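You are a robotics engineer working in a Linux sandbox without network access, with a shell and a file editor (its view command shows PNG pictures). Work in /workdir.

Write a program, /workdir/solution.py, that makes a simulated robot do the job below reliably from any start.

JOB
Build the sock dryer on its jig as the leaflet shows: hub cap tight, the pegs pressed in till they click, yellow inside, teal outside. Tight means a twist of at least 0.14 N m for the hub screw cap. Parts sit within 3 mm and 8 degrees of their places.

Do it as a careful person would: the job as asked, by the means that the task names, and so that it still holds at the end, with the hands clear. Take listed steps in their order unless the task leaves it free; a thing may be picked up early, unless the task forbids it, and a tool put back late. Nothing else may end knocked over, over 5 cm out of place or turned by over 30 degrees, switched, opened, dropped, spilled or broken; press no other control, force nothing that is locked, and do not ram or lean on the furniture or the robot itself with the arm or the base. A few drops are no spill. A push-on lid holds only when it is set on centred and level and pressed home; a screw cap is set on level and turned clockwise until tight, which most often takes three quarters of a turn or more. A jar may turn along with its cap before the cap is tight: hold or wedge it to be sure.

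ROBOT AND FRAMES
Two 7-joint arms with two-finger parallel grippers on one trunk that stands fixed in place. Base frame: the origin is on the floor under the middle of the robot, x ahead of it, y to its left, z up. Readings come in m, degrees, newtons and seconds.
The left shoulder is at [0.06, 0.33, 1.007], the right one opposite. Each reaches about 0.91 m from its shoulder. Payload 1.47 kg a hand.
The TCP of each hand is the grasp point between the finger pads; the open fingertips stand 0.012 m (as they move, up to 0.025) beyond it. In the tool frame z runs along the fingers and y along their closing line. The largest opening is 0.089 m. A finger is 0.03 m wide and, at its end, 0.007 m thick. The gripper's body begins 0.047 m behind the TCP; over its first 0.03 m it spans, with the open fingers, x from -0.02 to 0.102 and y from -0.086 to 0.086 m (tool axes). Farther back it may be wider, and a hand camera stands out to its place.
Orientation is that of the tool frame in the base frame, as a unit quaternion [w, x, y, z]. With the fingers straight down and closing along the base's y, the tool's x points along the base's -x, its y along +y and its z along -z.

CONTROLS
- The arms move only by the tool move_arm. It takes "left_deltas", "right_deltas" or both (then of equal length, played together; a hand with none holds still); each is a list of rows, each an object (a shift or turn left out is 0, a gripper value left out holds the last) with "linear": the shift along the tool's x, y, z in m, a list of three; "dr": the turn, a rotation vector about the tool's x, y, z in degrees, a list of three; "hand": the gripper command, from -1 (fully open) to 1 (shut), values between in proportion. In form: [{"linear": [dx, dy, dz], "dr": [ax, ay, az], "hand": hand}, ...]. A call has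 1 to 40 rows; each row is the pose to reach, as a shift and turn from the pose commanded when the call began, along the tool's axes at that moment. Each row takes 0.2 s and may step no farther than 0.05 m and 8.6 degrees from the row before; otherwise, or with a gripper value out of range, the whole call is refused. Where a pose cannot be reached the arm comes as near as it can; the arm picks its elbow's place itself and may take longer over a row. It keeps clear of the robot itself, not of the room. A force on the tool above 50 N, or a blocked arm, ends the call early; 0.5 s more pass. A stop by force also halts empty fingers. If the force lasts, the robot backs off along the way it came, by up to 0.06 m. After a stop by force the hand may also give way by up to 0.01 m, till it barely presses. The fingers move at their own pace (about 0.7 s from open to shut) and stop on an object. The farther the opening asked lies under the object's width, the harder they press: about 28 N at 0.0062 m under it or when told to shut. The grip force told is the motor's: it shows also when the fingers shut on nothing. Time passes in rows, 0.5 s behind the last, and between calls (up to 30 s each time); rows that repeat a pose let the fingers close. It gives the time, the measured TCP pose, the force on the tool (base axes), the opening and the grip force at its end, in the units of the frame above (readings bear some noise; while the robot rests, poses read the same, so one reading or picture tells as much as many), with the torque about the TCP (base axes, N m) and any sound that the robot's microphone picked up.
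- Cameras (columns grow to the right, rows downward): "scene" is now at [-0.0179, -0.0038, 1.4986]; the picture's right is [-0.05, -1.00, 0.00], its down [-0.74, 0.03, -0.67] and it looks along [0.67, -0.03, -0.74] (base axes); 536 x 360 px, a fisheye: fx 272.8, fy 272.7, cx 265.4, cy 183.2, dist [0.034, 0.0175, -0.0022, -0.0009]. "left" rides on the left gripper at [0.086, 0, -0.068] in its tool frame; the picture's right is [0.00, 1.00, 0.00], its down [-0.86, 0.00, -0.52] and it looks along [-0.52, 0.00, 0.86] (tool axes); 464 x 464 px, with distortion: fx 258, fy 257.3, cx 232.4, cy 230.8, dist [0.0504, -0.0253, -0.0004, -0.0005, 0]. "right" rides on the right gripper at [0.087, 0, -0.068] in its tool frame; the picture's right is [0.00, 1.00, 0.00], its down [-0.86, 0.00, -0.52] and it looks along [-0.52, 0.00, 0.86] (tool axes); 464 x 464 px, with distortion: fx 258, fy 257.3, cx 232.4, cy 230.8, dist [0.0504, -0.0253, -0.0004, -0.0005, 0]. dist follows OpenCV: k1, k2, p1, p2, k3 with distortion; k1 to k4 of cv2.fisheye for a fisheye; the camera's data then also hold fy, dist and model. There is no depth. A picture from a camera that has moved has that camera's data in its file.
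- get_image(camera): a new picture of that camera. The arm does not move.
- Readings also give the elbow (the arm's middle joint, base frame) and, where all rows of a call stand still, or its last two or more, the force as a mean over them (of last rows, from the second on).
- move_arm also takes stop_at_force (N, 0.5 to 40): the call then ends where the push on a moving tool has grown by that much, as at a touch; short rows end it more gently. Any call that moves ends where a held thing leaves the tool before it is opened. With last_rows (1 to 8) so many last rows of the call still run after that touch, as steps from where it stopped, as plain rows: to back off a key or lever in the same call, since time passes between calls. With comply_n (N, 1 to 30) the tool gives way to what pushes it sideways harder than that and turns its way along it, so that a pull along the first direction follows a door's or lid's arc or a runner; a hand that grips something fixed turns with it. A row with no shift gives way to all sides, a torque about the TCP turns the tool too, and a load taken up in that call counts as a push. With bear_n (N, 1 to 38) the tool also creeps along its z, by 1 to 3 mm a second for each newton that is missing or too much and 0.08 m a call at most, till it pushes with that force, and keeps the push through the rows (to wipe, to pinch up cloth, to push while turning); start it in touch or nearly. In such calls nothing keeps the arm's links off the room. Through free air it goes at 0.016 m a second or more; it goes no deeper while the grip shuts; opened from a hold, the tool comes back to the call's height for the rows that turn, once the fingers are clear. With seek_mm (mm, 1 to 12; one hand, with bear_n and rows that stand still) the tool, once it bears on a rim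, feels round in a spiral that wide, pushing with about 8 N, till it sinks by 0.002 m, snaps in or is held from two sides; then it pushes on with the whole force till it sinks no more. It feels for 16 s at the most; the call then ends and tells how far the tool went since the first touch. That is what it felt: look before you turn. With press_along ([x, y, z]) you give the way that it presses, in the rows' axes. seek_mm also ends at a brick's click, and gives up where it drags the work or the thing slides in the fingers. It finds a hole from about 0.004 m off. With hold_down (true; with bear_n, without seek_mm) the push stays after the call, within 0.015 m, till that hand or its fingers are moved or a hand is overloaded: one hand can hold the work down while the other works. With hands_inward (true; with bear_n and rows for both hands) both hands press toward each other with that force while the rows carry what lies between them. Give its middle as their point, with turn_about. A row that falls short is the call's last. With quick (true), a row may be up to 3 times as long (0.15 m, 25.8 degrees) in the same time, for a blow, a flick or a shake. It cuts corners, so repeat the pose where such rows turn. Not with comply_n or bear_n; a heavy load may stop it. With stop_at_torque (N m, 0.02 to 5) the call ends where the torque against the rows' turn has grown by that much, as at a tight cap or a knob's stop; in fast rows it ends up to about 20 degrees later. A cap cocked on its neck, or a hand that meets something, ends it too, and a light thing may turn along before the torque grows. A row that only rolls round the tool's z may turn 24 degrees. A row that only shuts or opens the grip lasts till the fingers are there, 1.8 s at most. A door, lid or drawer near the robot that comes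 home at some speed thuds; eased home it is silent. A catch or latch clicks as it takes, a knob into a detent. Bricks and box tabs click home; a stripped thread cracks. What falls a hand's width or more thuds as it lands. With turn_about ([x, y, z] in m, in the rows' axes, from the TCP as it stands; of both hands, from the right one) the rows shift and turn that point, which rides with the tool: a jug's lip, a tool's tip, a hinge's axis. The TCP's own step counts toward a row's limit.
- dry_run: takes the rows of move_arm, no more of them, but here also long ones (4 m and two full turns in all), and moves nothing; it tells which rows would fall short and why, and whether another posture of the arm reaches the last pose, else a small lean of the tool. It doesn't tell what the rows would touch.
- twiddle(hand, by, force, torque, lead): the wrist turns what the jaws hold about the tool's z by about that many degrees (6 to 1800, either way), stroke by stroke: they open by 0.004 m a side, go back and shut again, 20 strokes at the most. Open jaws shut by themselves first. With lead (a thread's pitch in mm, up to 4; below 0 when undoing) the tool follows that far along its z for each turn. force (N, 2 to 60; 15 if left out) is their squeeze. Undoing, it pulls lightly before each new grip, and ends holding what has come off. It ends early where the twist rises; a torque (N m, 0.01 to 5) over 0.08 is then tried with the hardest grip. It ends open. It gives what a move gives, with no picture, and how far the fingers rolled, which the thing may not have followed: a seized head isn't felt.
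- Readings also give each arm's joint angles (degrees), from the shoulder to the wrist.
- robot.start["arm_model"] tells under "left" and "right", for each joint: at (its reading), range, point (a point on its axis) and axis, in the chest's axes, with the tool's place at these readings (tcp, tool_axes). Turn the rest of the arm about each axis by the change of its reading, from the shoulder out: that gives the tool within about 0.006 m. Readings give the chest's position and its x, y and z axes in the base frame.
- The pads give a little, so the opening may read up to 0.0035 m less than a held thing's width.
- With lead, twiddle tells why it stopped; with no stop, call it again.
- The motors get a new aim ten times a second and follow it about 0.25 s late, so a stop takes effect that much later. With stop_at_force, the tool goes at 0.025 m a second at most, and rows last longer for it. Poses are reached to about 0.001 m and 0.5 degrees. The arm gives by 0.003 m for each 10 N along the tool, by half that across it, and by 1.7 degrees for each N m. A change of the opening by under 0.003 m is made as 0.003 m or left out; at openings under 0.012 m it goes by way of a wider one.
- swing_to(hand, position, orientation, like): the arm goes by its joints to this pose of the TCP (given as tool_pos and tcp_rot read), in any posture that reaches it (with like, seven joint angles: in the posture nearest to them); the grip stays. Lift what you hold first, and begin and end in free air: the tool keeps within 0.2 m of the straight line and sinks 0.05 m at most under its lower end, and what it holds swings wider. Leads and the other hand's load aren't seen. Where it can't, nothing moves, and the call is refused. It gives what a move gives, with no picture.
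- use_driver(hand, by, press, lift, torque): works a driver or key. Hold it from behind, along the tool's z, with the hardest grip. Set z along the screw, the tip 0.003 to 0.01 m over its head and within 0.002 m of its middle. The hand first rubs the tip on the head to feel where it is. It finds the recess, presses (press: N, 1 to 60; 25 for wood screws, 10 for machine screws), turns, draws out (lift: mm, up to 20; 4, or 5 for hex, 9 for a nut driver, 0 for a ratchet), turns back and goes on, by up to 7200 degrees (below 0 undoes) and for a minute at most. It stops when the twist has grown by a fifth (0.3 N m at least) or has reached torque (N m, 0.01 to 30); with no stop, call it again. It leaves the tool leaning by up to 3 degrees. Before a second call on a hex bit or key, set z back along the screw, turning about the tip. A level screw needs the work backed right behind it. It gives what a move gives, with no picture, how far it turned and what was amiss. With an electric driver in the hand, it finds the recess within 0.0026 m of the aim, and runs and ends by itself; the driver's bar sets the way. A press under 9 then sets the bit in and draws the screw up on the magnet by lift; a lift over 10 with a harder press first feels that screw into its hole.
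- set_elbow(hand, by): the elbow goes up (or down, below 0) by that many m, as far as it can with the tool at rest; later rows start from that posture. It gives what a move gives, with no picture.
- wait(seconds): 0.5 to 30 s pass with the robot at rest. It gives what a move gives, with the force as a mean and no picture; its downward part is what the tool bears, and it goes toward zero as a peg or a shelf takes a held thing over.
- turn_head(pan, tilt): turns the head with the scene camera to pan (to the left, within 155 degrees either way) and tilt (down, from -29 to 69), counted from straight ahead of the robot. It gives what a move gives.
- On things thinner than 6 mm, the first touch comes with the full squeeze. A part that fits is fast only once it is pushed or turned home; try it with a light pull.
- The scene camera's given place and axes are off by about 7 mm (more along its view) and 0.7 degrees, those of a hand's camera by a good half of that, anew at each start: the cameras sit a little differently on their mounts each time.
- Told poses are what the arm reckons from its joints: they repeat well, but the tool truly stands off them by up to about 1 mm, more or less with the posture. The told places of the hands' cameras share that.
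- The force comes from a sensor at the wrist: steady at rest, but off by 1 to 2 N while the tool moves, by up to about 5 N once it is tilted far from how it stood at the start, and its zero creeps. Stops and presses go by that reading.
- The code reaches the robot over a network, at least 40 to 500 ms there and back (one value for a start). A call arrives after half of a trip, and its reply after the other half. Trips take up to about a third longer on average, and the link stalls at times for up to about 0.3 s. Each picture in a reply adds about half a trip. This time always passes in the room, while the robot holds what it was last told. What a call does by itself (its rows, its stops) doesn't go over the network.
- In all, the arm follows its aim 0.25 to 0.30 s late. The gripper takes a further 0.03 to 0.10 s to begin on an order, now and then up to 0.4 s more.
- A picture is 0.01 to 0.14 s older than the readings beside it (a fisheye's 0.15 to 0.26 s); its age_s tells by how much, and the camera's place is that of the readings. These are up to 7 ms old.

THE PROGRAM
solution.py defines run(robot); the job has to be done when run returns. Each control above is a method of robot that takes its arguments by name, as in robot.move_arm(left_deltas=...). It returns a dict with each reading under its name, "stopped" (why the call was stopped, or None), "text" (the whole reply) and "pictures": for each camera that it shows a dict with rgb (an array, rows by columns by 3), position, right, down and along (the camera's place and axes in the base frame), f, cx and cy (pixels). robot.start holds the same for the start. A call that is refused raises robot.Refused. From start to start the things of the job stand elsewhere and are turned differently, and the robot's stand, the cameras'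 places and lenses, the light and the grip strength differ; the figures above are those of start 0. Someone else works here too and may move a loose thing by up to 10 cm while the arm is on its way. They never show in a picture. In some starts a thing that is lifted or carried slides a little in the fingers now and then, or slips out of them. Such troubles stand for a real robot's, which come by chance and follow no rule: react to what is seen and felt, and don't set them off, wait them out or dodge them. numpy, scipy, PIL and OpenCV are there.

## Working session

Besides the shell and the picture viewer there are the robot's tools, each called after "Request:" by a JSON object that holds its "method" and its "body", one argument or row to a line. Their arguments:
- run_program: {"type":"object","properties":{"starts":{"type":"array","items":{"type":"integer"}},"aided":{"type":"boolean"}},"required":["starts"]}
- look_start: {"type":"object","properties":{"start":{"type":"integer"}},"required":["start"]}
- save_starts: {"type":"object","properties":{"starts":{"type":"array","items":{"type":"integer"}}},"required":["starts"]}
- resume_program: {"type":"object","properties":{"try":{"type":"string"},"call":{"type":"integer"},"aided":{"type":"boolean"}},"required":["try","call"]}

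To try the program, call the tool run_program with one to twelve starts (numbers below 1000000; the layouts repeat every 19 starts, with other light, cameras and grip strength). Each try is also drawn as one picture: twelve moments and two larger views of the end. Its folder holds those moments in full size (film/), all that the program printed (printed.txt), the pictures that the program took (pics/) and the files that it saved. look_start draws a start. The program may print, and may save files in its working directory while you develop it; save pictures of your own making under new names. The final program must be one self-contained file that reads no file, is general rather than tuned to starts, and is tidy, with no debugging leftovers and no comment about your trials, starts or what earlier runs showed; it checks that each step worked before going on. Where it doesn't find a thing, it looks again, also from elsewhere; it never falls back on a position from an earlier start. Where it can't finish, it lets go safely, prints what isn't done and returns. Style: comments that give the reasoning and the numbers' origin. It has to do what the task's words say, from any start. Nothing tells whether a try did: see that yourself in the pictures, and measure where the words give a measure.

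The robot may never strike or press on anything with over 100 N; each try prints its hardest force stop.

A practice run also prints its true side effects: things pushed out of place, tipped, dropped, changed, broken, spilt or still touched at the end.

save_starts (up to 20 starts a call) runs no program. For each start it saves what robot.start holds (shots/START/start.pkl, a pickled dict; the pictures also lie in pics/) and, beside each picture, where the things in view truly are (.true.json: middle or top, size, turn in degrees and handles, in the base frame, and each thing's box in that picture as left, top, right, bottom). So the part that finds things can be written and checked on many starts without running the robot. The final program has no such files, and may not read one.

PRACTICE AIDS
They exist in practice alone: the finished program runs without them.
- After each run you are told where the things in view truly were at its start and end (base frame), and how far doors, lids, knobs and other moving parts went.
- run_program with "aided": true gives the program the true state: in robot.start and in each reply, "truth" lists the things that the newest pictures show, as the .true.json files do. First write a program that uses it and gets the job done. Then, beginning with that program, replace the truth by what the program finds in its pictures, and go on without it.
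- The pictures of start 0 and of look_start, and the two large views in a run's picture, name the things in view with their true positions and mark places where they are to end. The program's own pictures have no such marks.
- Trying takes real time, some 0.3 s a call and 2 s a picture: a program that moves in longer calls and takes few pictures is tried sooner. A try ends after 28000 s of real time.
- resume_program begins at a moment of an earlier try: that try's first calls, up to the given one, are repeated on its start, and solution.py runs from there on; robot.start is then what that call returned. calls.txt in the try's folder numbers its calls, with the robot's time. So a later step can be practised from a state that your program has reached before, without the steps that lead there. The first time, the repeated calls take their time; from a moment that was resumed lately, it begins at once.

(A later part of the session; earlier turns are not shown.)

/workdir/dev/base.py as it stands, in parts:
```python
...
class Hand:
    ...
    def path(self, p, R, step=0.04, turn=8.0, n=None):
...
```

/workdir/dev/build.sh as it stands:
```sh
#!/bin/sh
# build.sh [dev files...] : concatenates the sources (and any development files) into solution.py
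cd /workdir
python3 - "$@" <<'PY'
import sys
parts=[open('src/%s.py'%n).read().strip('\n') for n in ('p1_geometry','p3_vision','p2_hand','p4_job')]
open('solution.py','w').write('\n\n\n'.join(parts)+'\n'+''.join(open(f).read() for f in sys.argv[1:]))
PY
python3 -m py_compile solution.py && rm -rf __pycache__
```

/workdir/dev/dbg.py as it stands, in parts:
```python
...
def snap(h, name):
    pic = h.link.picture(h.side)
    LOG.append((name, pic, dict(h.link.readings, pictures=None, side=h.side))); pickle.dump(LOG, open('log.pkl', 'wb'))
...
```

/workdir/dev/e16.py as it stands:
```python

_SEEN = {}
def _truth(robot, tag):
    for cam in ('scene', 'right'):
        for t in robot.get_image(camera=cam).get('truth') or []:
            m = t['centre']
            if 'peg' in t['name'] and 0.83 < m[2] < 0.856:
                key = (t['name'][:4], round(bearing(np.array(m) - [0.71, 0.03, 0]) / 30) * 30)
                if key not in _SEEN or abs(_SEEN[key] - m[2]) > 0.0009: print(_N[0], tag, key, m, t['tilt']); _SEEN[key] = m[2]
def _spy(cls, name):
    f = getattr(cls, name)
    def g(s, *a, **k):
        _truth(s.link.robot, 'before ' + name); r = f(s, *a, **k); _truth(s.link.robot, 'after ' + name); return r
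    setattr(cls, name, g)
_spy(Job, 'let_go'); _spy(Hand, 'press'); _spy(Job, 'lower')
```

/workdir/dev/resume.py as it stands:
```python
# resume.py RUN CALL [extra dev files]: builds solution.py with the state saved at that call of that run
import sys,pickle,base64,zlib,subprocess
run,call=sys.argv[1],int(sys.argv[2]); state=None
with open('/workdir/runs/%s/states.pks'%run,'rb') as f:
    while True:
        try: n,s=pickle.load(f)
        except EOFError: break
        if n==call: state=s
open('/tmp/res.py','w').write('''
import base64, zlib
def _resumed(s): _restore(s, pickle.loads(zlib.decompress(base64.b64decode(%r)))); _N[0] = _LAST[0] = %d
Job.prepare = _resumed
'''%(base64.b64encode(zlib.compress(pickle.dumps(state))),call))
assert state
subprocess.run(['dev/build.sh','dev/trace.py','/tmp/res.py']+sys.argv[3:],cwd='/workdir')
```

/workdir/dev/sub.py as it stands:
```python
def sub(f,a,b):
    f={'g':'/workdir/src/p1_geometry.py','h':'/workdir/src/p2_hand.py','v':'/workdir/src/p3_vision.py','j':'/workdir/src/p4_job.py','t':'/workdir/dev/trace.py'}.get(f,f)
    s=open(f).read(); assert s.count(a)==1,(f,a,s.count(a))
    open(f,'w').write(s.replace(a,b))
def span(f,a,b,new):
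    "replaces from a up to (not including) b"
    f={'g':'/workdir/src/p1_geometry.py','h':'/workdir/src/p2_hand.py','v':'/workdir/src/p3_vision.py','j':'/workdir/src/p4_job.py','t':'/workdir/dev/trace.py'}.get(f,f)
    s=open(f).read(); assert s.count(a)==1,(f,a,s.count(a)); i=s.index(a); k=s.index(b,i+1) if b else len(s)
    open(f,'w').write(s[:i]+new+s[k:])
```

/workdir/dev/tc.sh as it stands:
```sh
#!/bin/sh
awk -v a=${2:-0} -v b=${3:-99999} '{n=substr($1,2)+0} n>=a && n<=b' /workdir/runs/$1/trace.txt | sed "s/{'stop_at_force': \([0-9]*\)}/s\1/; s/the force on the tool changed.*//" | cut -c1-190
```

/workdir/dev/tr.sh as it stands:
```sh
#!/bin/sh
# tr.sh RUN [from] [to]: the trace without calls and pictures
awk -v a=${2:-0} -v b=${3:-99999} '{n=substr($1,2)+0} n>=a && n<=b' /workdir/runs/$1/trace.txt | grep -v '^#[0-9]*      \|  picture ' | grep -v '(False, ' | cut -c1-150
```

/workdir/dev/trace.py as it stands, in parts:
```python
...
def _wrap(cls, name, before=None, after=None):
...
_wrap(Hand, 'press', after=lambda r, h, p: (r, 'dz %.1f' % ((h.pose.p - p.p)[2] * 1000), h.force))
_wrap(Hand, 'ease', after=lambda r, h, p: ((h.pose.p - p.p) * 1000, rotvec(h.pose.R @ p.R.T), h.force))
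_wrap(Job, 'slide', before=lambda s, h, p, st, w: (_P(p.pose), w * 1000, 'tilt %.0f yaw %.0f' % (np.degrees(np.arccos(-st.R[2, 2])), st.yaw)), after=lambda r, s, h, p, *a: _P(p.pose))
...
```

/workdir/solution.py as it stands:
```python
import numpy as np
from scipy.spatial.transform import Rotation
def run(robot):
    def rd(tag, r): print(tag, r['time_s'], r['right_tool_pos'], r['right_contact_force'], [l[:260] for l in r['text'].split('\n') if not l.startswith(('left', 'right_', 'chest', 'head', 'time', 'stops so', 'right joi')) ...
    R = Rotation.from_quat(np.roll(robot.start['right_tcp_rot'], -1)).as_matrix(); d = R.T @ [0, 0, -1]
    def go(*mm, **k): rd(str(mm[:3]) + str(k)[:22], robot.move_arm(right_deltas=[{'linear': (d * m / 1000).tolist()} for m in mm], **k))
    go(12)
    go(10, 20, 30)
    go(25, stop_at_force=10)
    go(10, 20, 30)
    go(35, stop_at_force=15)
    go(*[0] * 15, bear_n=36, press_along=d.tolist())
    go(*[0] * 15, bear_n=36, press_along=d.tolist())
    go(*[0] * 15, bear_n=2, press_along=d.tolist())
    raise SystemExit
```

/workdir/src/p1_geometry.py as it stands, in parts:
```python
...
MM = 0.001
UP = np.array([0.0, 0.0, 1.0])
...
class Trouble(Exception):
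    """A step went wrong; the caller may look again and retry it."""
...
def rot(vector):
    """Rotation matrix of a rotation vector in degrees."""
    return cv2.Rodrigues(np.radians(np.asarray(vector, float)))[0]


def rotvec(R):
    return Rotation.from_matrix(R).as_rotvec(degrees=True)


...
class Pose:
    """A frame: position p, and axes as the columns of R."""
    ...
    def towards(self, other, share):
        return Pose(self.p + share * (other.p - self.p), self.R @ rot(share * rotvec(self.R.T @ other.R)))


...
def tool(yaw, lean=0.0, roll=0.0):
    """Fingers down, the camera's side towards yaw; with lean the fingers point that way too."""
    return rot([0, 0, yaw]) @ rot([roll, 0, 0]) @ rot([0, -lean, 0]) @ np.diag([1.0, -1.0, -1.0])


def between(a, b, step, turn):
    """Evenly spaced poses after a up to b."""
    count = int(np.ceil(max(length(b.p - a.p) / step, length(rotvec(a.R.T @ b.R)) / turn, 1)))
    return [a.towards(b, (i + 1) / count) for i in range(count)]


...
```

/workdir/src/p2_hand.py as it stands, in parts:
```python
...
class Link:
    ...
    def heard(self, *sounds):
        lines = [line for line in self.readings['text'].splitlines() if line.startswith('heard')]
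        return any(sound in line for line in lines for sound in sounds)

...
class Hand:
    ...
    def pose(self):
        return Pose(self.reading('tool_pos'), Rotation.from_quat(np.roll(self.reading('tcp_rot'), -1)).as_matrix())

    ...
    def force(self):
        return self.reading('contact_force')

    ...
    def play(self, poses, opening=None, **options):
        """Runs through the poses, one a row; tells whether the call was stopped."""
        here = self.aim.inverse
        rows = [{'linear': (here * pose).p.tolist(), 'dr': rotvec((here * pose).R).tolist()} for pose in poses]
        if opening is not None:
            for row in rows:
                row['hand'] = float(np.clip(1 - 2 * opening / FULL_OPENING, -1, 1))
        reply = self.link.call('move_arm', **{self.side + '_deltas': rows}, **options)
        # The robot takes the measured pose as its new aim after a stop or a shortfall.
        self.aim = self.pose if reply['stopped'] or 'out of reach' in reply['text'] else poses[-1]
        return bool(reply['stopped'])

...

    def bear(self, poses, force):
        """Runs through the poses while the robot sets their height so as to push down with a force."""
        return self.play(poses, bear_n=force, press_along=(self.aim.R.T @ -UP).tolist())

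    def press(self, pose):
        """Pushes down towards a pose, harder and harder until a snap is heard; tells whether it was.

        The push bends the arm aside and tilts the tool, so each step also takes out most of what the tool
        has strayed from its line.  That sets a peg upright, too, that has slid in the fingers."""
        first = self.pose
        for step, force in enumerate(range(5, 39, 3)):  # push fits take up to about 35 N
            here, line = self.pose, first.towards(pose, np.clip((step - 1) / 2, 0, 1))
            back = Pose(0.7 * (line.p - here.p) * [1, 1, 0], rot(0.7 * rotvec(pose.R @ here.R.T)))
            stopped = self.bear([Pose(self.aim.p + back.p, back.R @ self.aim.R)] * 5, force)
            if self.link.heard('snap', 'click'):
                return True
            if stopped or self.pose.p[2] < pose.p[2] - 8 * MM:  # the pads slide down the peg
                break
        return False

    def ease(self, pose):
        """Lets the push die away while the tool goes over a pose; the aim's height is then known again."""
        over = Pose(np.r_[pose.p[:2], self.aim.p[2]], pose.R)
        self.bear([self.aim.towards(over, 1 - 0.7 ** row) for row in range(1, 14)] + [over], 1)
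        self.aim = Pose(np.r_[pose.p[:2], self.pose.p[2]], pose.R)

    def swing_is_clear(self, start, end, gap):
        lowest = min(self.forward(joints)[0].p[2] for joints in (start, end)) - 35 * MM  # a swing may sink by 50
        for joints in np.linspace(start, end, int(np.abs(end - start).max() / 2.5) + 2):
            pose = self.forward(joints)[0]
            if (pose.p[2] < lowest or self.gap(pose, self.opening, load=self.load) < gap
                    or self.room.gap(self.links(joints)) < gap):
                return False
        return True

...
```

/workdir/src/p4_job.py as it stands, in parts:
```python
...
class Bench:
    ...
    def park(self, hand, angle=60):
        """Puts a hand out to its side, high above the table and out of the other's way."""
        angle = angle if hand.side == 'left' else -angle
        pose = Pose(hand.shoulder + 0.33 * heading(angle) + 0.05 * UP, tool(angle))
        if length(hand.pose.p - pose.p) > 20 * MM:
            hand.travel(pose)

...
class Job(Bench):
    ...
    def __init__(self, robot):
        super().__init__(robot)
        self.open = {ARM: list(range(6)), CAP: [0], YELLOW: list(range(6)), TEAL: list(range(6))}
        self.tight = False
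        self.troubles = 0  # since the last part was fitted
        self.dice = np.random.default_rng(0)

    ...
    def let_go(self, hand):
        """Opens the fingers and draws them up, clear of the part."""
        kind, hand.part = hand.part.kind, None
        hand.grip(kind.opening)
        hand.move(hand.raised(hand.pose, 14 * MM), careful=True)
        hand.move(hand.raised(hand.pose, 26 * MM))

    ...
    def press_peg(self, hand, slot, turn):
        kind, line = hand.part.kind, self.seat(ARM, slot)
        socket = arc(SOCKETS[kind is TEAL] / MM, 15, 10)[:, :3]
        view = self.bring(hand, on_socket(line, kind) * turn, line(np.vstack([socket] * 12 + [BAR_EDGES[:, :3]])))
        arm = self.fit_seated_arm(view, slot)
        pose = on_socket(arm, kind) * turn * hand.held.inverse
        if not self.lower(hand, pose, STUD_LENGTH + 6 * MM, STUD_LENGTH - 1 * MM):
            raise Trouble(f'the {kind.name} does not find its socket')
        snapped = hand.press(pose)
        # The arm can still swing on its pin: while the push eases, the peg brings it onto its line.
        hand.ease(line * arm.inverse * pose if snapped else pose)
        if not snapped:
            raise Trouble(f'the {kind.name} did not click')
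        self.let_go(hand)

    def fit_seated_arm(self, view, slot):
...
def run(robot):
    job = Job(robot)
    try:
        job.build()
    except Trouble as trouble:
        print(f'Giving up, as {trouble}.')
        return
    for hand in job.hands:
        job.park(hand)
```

```bash
cd /workdir; python3 - <<'E'
import sys; sys.path.insert(0,'dev')
from sub import *
span('h','    def bear(self, poses, force):','    def swing_is_clear','''    def press(self, pose):
        """Pushes down towards a pose, harder and harder until a snap is heard; tells whether it was.

        The push grows by only 0.6 to 1 N for each millimetre of aim, and it bends the arm aside and tilts
        the tool.  So each step also takes out most of what the tool has strayed from its line.  That sets
        a peg upright, too, that has slid in the fingers."""
        rest, first = self.force[2], self.pose
        for step in range(26):
            here, line = self.pose, first.towards(pose, np.clip((step - 1) / 3, 0, 1))
            spare = 37 - (self.force[2] - rest)  # push fits take up to about 35 N
            if spare < 1 or here.p[2] < pose.p[2] - 8 * MM:
                break
            if here.p[2] - self.aim.p[2] < 28 * MM:
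                back = Pose(0.7 * (line.p - here.p) * [1, 1, 0], rot(0.7 * rotvec(pose.R @ here.R.T)))
                self.play([Pose(self.aim.p + back.p - 3 * MM * UP, back.R @ self.aim.R)])
            else:  # an arm that ends a row 35 mm short counts as blocked, so the rest is one slow row
                self.play(between(self.aim, here.towards(self.aim, 2), 45 * MM, 8)[:1], stop_at_force=spare)
            if self.link.heard('snap', 'click'):
                return True
        return False

    def ease(self, pose):
        """Lets the push die down to some 2 N while the tool goes over a pose.  A jerk can undo a snap."""
        end = Pose(np.r_[pose.p[:2], self.pose.p[2] - 2 * MM], pose.R)
        self.play([self.aim.towards(end, share) for share in np.sin(np.linspace(0, np.pi / 2, 13)[1:]) ** 2])

''')
sub('t',"_wrap(Hand, 'ease', after","_wrap(Hand, 'ease', before=lambda h, p: ((h.aim.p - h.pose.p) * 1000, rotvec(h.aim.R @ h.pose.R.T)), after")
E
grep STATE runs/031_start59/trace.txt | sed -n 5,8p; sed -n '600,660p' runs/031_start59/calls.txt | tr '\n' ';' | sed 's/move_arm/m/g; s/get_image/g/g'
```

```text
#524 fit_one STATE 524 teal peg t=828
#554 fit_one STATE 554 teal peg t=876
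#583 fit_one STATE 583 teal peg t=922
#653 fit_one STATE 652 teal peg t=1034
600 859.8 s g;601 861.5 s m;602 863.1 s m;603 864.7 s m;604 866.3 s m;605 867.9 s m;606 868.0 s g;607 868.1 s g;608 871.6 s m;609 871.6 s g;610 871.7 s g;611 873.0 s m;612 875.0 s m;613 876.2 s m;614 876.2 s g;615 876.3 s g;616 877.6 s m;617 880.2 s swing_to;618 882.2 s m;619 883.2 s wait;620 883.3 s g;621 884.2 s m;622 886.2 s m;623 887.4 s m;624 889.3 s m;625 890.3 s wait;626 890.4 s g;627 892.7 s m;628 896.9 s swing_to;629 898.5 s m;630 899.6 s wait;631 899.6 s g;632 899.8 s g;633 899.9 s g;634 901.3 s m;635 902.5 s m;636 904.7 s m;637 906.1 s m;638 906.3 s g;639 906.6 s g;640 906.7 s g;641 906.8 s g;642 908.5 s m;643 910.1 s m;644 911.7 s m;645 913.3 s m;646 915.0 s m;647 915.0 s g;648 915.1 s g;649 918.6 s m;650 918.6 s g;651 919.0 s g;652 920.2 s m;653 921.4 s m;654 922.4 s m;655 922.5 s g;656 922.6 s g;657 923.9 s m;658 927.6 s swing_to;659 929.6 s m;660 930.7 s wait;
```

```bash
cd /workdir && sed -i "s/^_spy(Job, 'let_go').*/_spy(Job, 'let_go')/" dev/e16.py && python3 dev/resume.py 028_start59 410 dev/e16.py
```

```text
(no output)
```

Request:
{"method": "resume_program", "body": {
  "try": "028_start59",
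  "call": 410,
  "aided": true
}}

```text
start 59: the program ran to its end; ended at 1070 s after 360 calls; force stops 0; side effects: none; picture: runs/036_start59/film.png
truly, at the start (base frame, m): sock dryer arm middle [0.505, 0.311, 0.739], turned 87.0 degrees; sock dryer arm middle [0.603, 0.309, 0.739], turned 93.0 degrees; sock dryer arm middle [0.652, 0.323, 0.739], turned 101.0 degrees; sock dryer arm middle [0.721, 0.262, 0.739], turned 79.0 degrees; sock dryer arm middle [0.776, 0.325, 0.739], turned 85.0 degrees; sock dryer arm middle [0.871, 0.314, 0.739], turned 52.0 degrees; yellow sock peg middle [0.604, -0.228, 0.767], turned 0.0 degrees; teal sock peg middle [0.712, -0.228, 0.767], turned 0.0 degrees; yellow sock peg middle [0.604, -0.27, 0.767], turned 0.0 degrees; teal sock peg middle [0.712, -0.27, 0.767], turned 0.0 degrees; yellow sock peg middle [0.604, -0.312, 0.767], turned 0.0 degrees; teal sock peg middle [0.712, -0.312, 0.767], turned 0.0 degrees; yellow sock peg middle [0.658, -0.228, 0.767], turned 0.0 degrees; teal sock peg middle [0.766, -0.228, 0.767], turned 0.0 degrees; yellow sock peg middle [0.658, -0.27, 0.767], turned 0.0 degrees; teal sock peg middle [0.766, -0.27, 0.767], turned 0.0 degrees
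truly, at the end (base frame, m): sock dryer arm middle [0.71, -0.059, 0.817], turned -91.0 degrees; sock dryer arm middle [0.789, 0.076, 0.817], turned 29.0 degrees; sock dryer arm middle [0.788, -0.014, 0.817], turned -31.0 degrees; sock dryer arm middle [0.633, 0.075, 0.817], turned 151.0 degrees; sock dryer arm middle [0.71, 0.121, 0.817], turned 91.0 degrees; sock dryer arm middle [0.633, -0.014, 0.817], turned -150.0 degrees; yellow sock peg middle [0.791, 0.077, 0.846], turned 29.0 degrees; teal sock peg middle [0.846, 0.107, 0.846], turned 29.0 degrees; yellow sock peg middle [0.79, -0.015, 0.848], turned -31.0 degrees; teal sock peg middle [0.844, -0.048, 0.846], turned -32.0 degrees; yellow sock peg middle [0.71, 0.123, 0.846], turned 91.0 degrees; teal sock peg middle [0.709, 0.186, 0.846], turned 90.0 degrees; yellow sock peg middle [0.631, -0.015, 0.846], turned 30.0 degrees; teal sock peg middle [0.577, -0.047, 0.846], turned 30.0 degrees; yellow sock peg middle [0.631, 0.076, 0.846], turned -29.0 degrees; teal sock peg middle [0.576, 0.107, 0.846], turned -30.0 degrees
439 before let_go ('yell', 30) [0.789, 0.075, 0.846] 0
439 before let_go ('yell', -30) [0.79, -0.016, 0.848] 1
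439 before let_go ('yell', 90) [0.709, 0.122, 0.846] 0
497 before let_go ('yell', 150) [0.63, 0.077, 0.846] 0
500 after let_go ('yell', -90) [0.71, -0.061, 0.846] 0
528 before let_go ('yell', -150) [0.631, -0.015, 0.846] 0
560 before let_go ('teal', 90) [0.709, 0.185, 0.846] 0
592 before let_go ('teal', -30) [0.844, -0.047, 0.845] 0
595 after let_go ('teal', -30) [0.843, -0.047, 0.846] 0
629 before let_go ('teal', 30) [0.844, 0.107, 0.845] 1
633 after let_go ('teal', 30) [0.844, 0.107, 0.846] 0
662 before let_go ('teal', -90) [0.71, -0.124, 0.845] 0
665 after let_go ('teal', -90) [0.709, -0.124, 0.846] 0
691 before let_go ('teal', 150) [0.576, 0.108, 0.846] 0
723 before let_go ('teal', -150) [0.577, -0.047, 0.845] 0
726 after let_go ('teal', -150) [0.577, -0.047, 0.846] 0
```

```bash
cd /workdir && dev/tr.sh 036_start59 | grep 'press ->\|ease [^-]' | cut -c1-110 | head -20; dev/tc.sh 036_start59 624 633 | cut -c1-175
```

```text
#438 press -> (True, 'dz -1.4', array([ 0.8,  0.9, 17.4]))
#438 ease (array([ -2.5,  -2.1, -22.4]), array([-1. ,  1.4, -0.2]))
#467 press -> (True, 'dz -0.6', array([-1. , -0.7, 14.9]))
#467 ease (array([ -2.9,  -1.4, -14. ]), array([-0.3,  0.8, -0.5]))
#496 press -> (True, 'dz -0.2', array([ 0.2,  0.2, 13.8]))
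#496 ease (array([ -2.5,  -1.8, -13. ]), array([-0.3,  0.8,  0.3]))
#527 press -> (True, 'dz -0.2', array([-1.8, -1. , 15.2]))
#527 ease (array([ -2.7,  -1.1, -13.6]), array([-0.6,  0.3, -0.3]))
#559 press -> (True, 'dz -0.5', array([ 1.8,  3.4, 12.4]))
#559 ease (array([ -2.3,  -1.8, -14.1]), array([-0.8,  1. , -0.2]))
#591 press -> (True, 'dz -0.2', array([ 1. ,  1.5, 12.4]))
#591 ease (array([ -1.3,  -2.1, -14.1]), array([-0.4,  0.6, -0.1]))
#628 press -> (True, 'dz -0.9', array([-0.4,  0.2,  2.9]))
#628 ease (array([0., 0., 0.]), array([0., 0., 0.]))
#661 press -> (True, 'dz -1.0', array([ 0.6, -0.6, 17.9]))
#661 ease (array([ -3.9,  -0.5, -16.5]), array([-0.4,  1.1, -0.2]))
#690 press -> (True, 'dz 0.8', array([ 1.4,  1.5, 12.4]))
#690 ease (array([ -3.4,  -1.7, -11.9]), array([-1.1,  1.4, -0. ]))
#722 press -> (True, 'dz -1.1', array([-1.4,  0.2, 20. ]))
#722 ease (array([ -4.7,  -2.8, -15.2]), array([-0.5,  1.1,  0. ]))
#624      move_ r 1  [834.1 100.8 886.8] F [-0.2 -0.1 15.9] Tz -0.04 w 0.0118 
#625      move_ r 1  [833.7 100.9 886.5] F [ 0.6  0.7 18.2] Tz -0.04 w 0.0118 
#626      move_ r 1  [833.9 100.7 886.3] F [ 0.3  0.3 19.7] Tz -0.04 w 0.0118 
#627      move_ r 1  [834.4 101.2 886.1] F [-0.7 -0.3 21.1] Tz -0.03 w 0.0118 
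#628      move_ r 1 {'stop_at_force': np.float64(17.2)} [835.6 101.7 881.8] F [-0.4  0.2  2.9] Tz -0.03 w 0.0118 ['heard: snap', 'stopped in row 1 (right hand): 
#628 press -> (True, 'dz -0.9', array([-0.4,  0.2,  2.9]))
#628 ease (array([0., 0., 0.]), array([0., 0., 0.]))
#629      move_ r 12  [834.1 101.1 881.7] F [0.5 1.7 3.4] Tz -0.1 w 0.0118 
#629 ease -> (array([ 0.8,  0.3, -0.8]), array([ 0. , -0.1,  0.1]), array([0.5, 1.7, 3.4]))
#630      move_ r 2  [833.1 100.4 878.2] F [0.3 0.7 0.3] Tz -0.04 w 0.0241 
#631      move_ r 3 s6 [833.4 100.4 890.9] F [0.3 0.5 0.3] Tz -0.03 w 0.0241 
#632      move_ r 1  [833.6 100.6 914.4] F [0.1 0.3 0.2] Tz 0.0 w 0.0241 
#633      move_ r 1  [832.9 100.4 919.5] F [-0.1  0.5  0.2] Tz -0.06 w 0.0241 
#633 fit_one STATE 633 teal peg t=946
#633 plan -> ('teal peg', 'right', '[ 765.8 -312.4  799.5]/0.3', 'slot -90', 'yaw 0', 'lean', 3, 180)
```

```bash
cd /workdir && python3 - <<'E'
import sys; sys.path.insert(0,'dev')
from sub import *
sub('h',"self.pose.p[2] - 2 * MM], pose.R)\n        self.play([self.aim.towards","self.pose.p[2] - 1 * MM], pose.R)\n        self.play([self.aim.towards")
sub('h',"down to some 2 N while","down to 1 or 2 N while")
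sub('j','''        if not snapped:
            raise Trouble(f'the {kind.name} did not click')
        self.let_go(hand)
''','''        if not snapped and hand.pose.p[2] > pose.p[2] + 6.5 * MM:
            raise Trouble(f'the {kind.name} does not go into its socket')
        if not snapped:  # it sticks part way in, and a pull would lift the whole dryer off its jig
            self.flaws.append(f'a {kind.name} stands in its socket but has not clicked')
        self.let_go(hand)
''')
sub('j',"        self.tight = False\n","        self.tight = False\n        self.flaws = []\n")
sub('j',"    for hand in job.hands:\n        job.park(hand)","    print(job.flaws)\n    for hand in job.hands:\n        job.park(hand)")
E
dev/build.sh dev/trace.py
```

```text
(no output)
```

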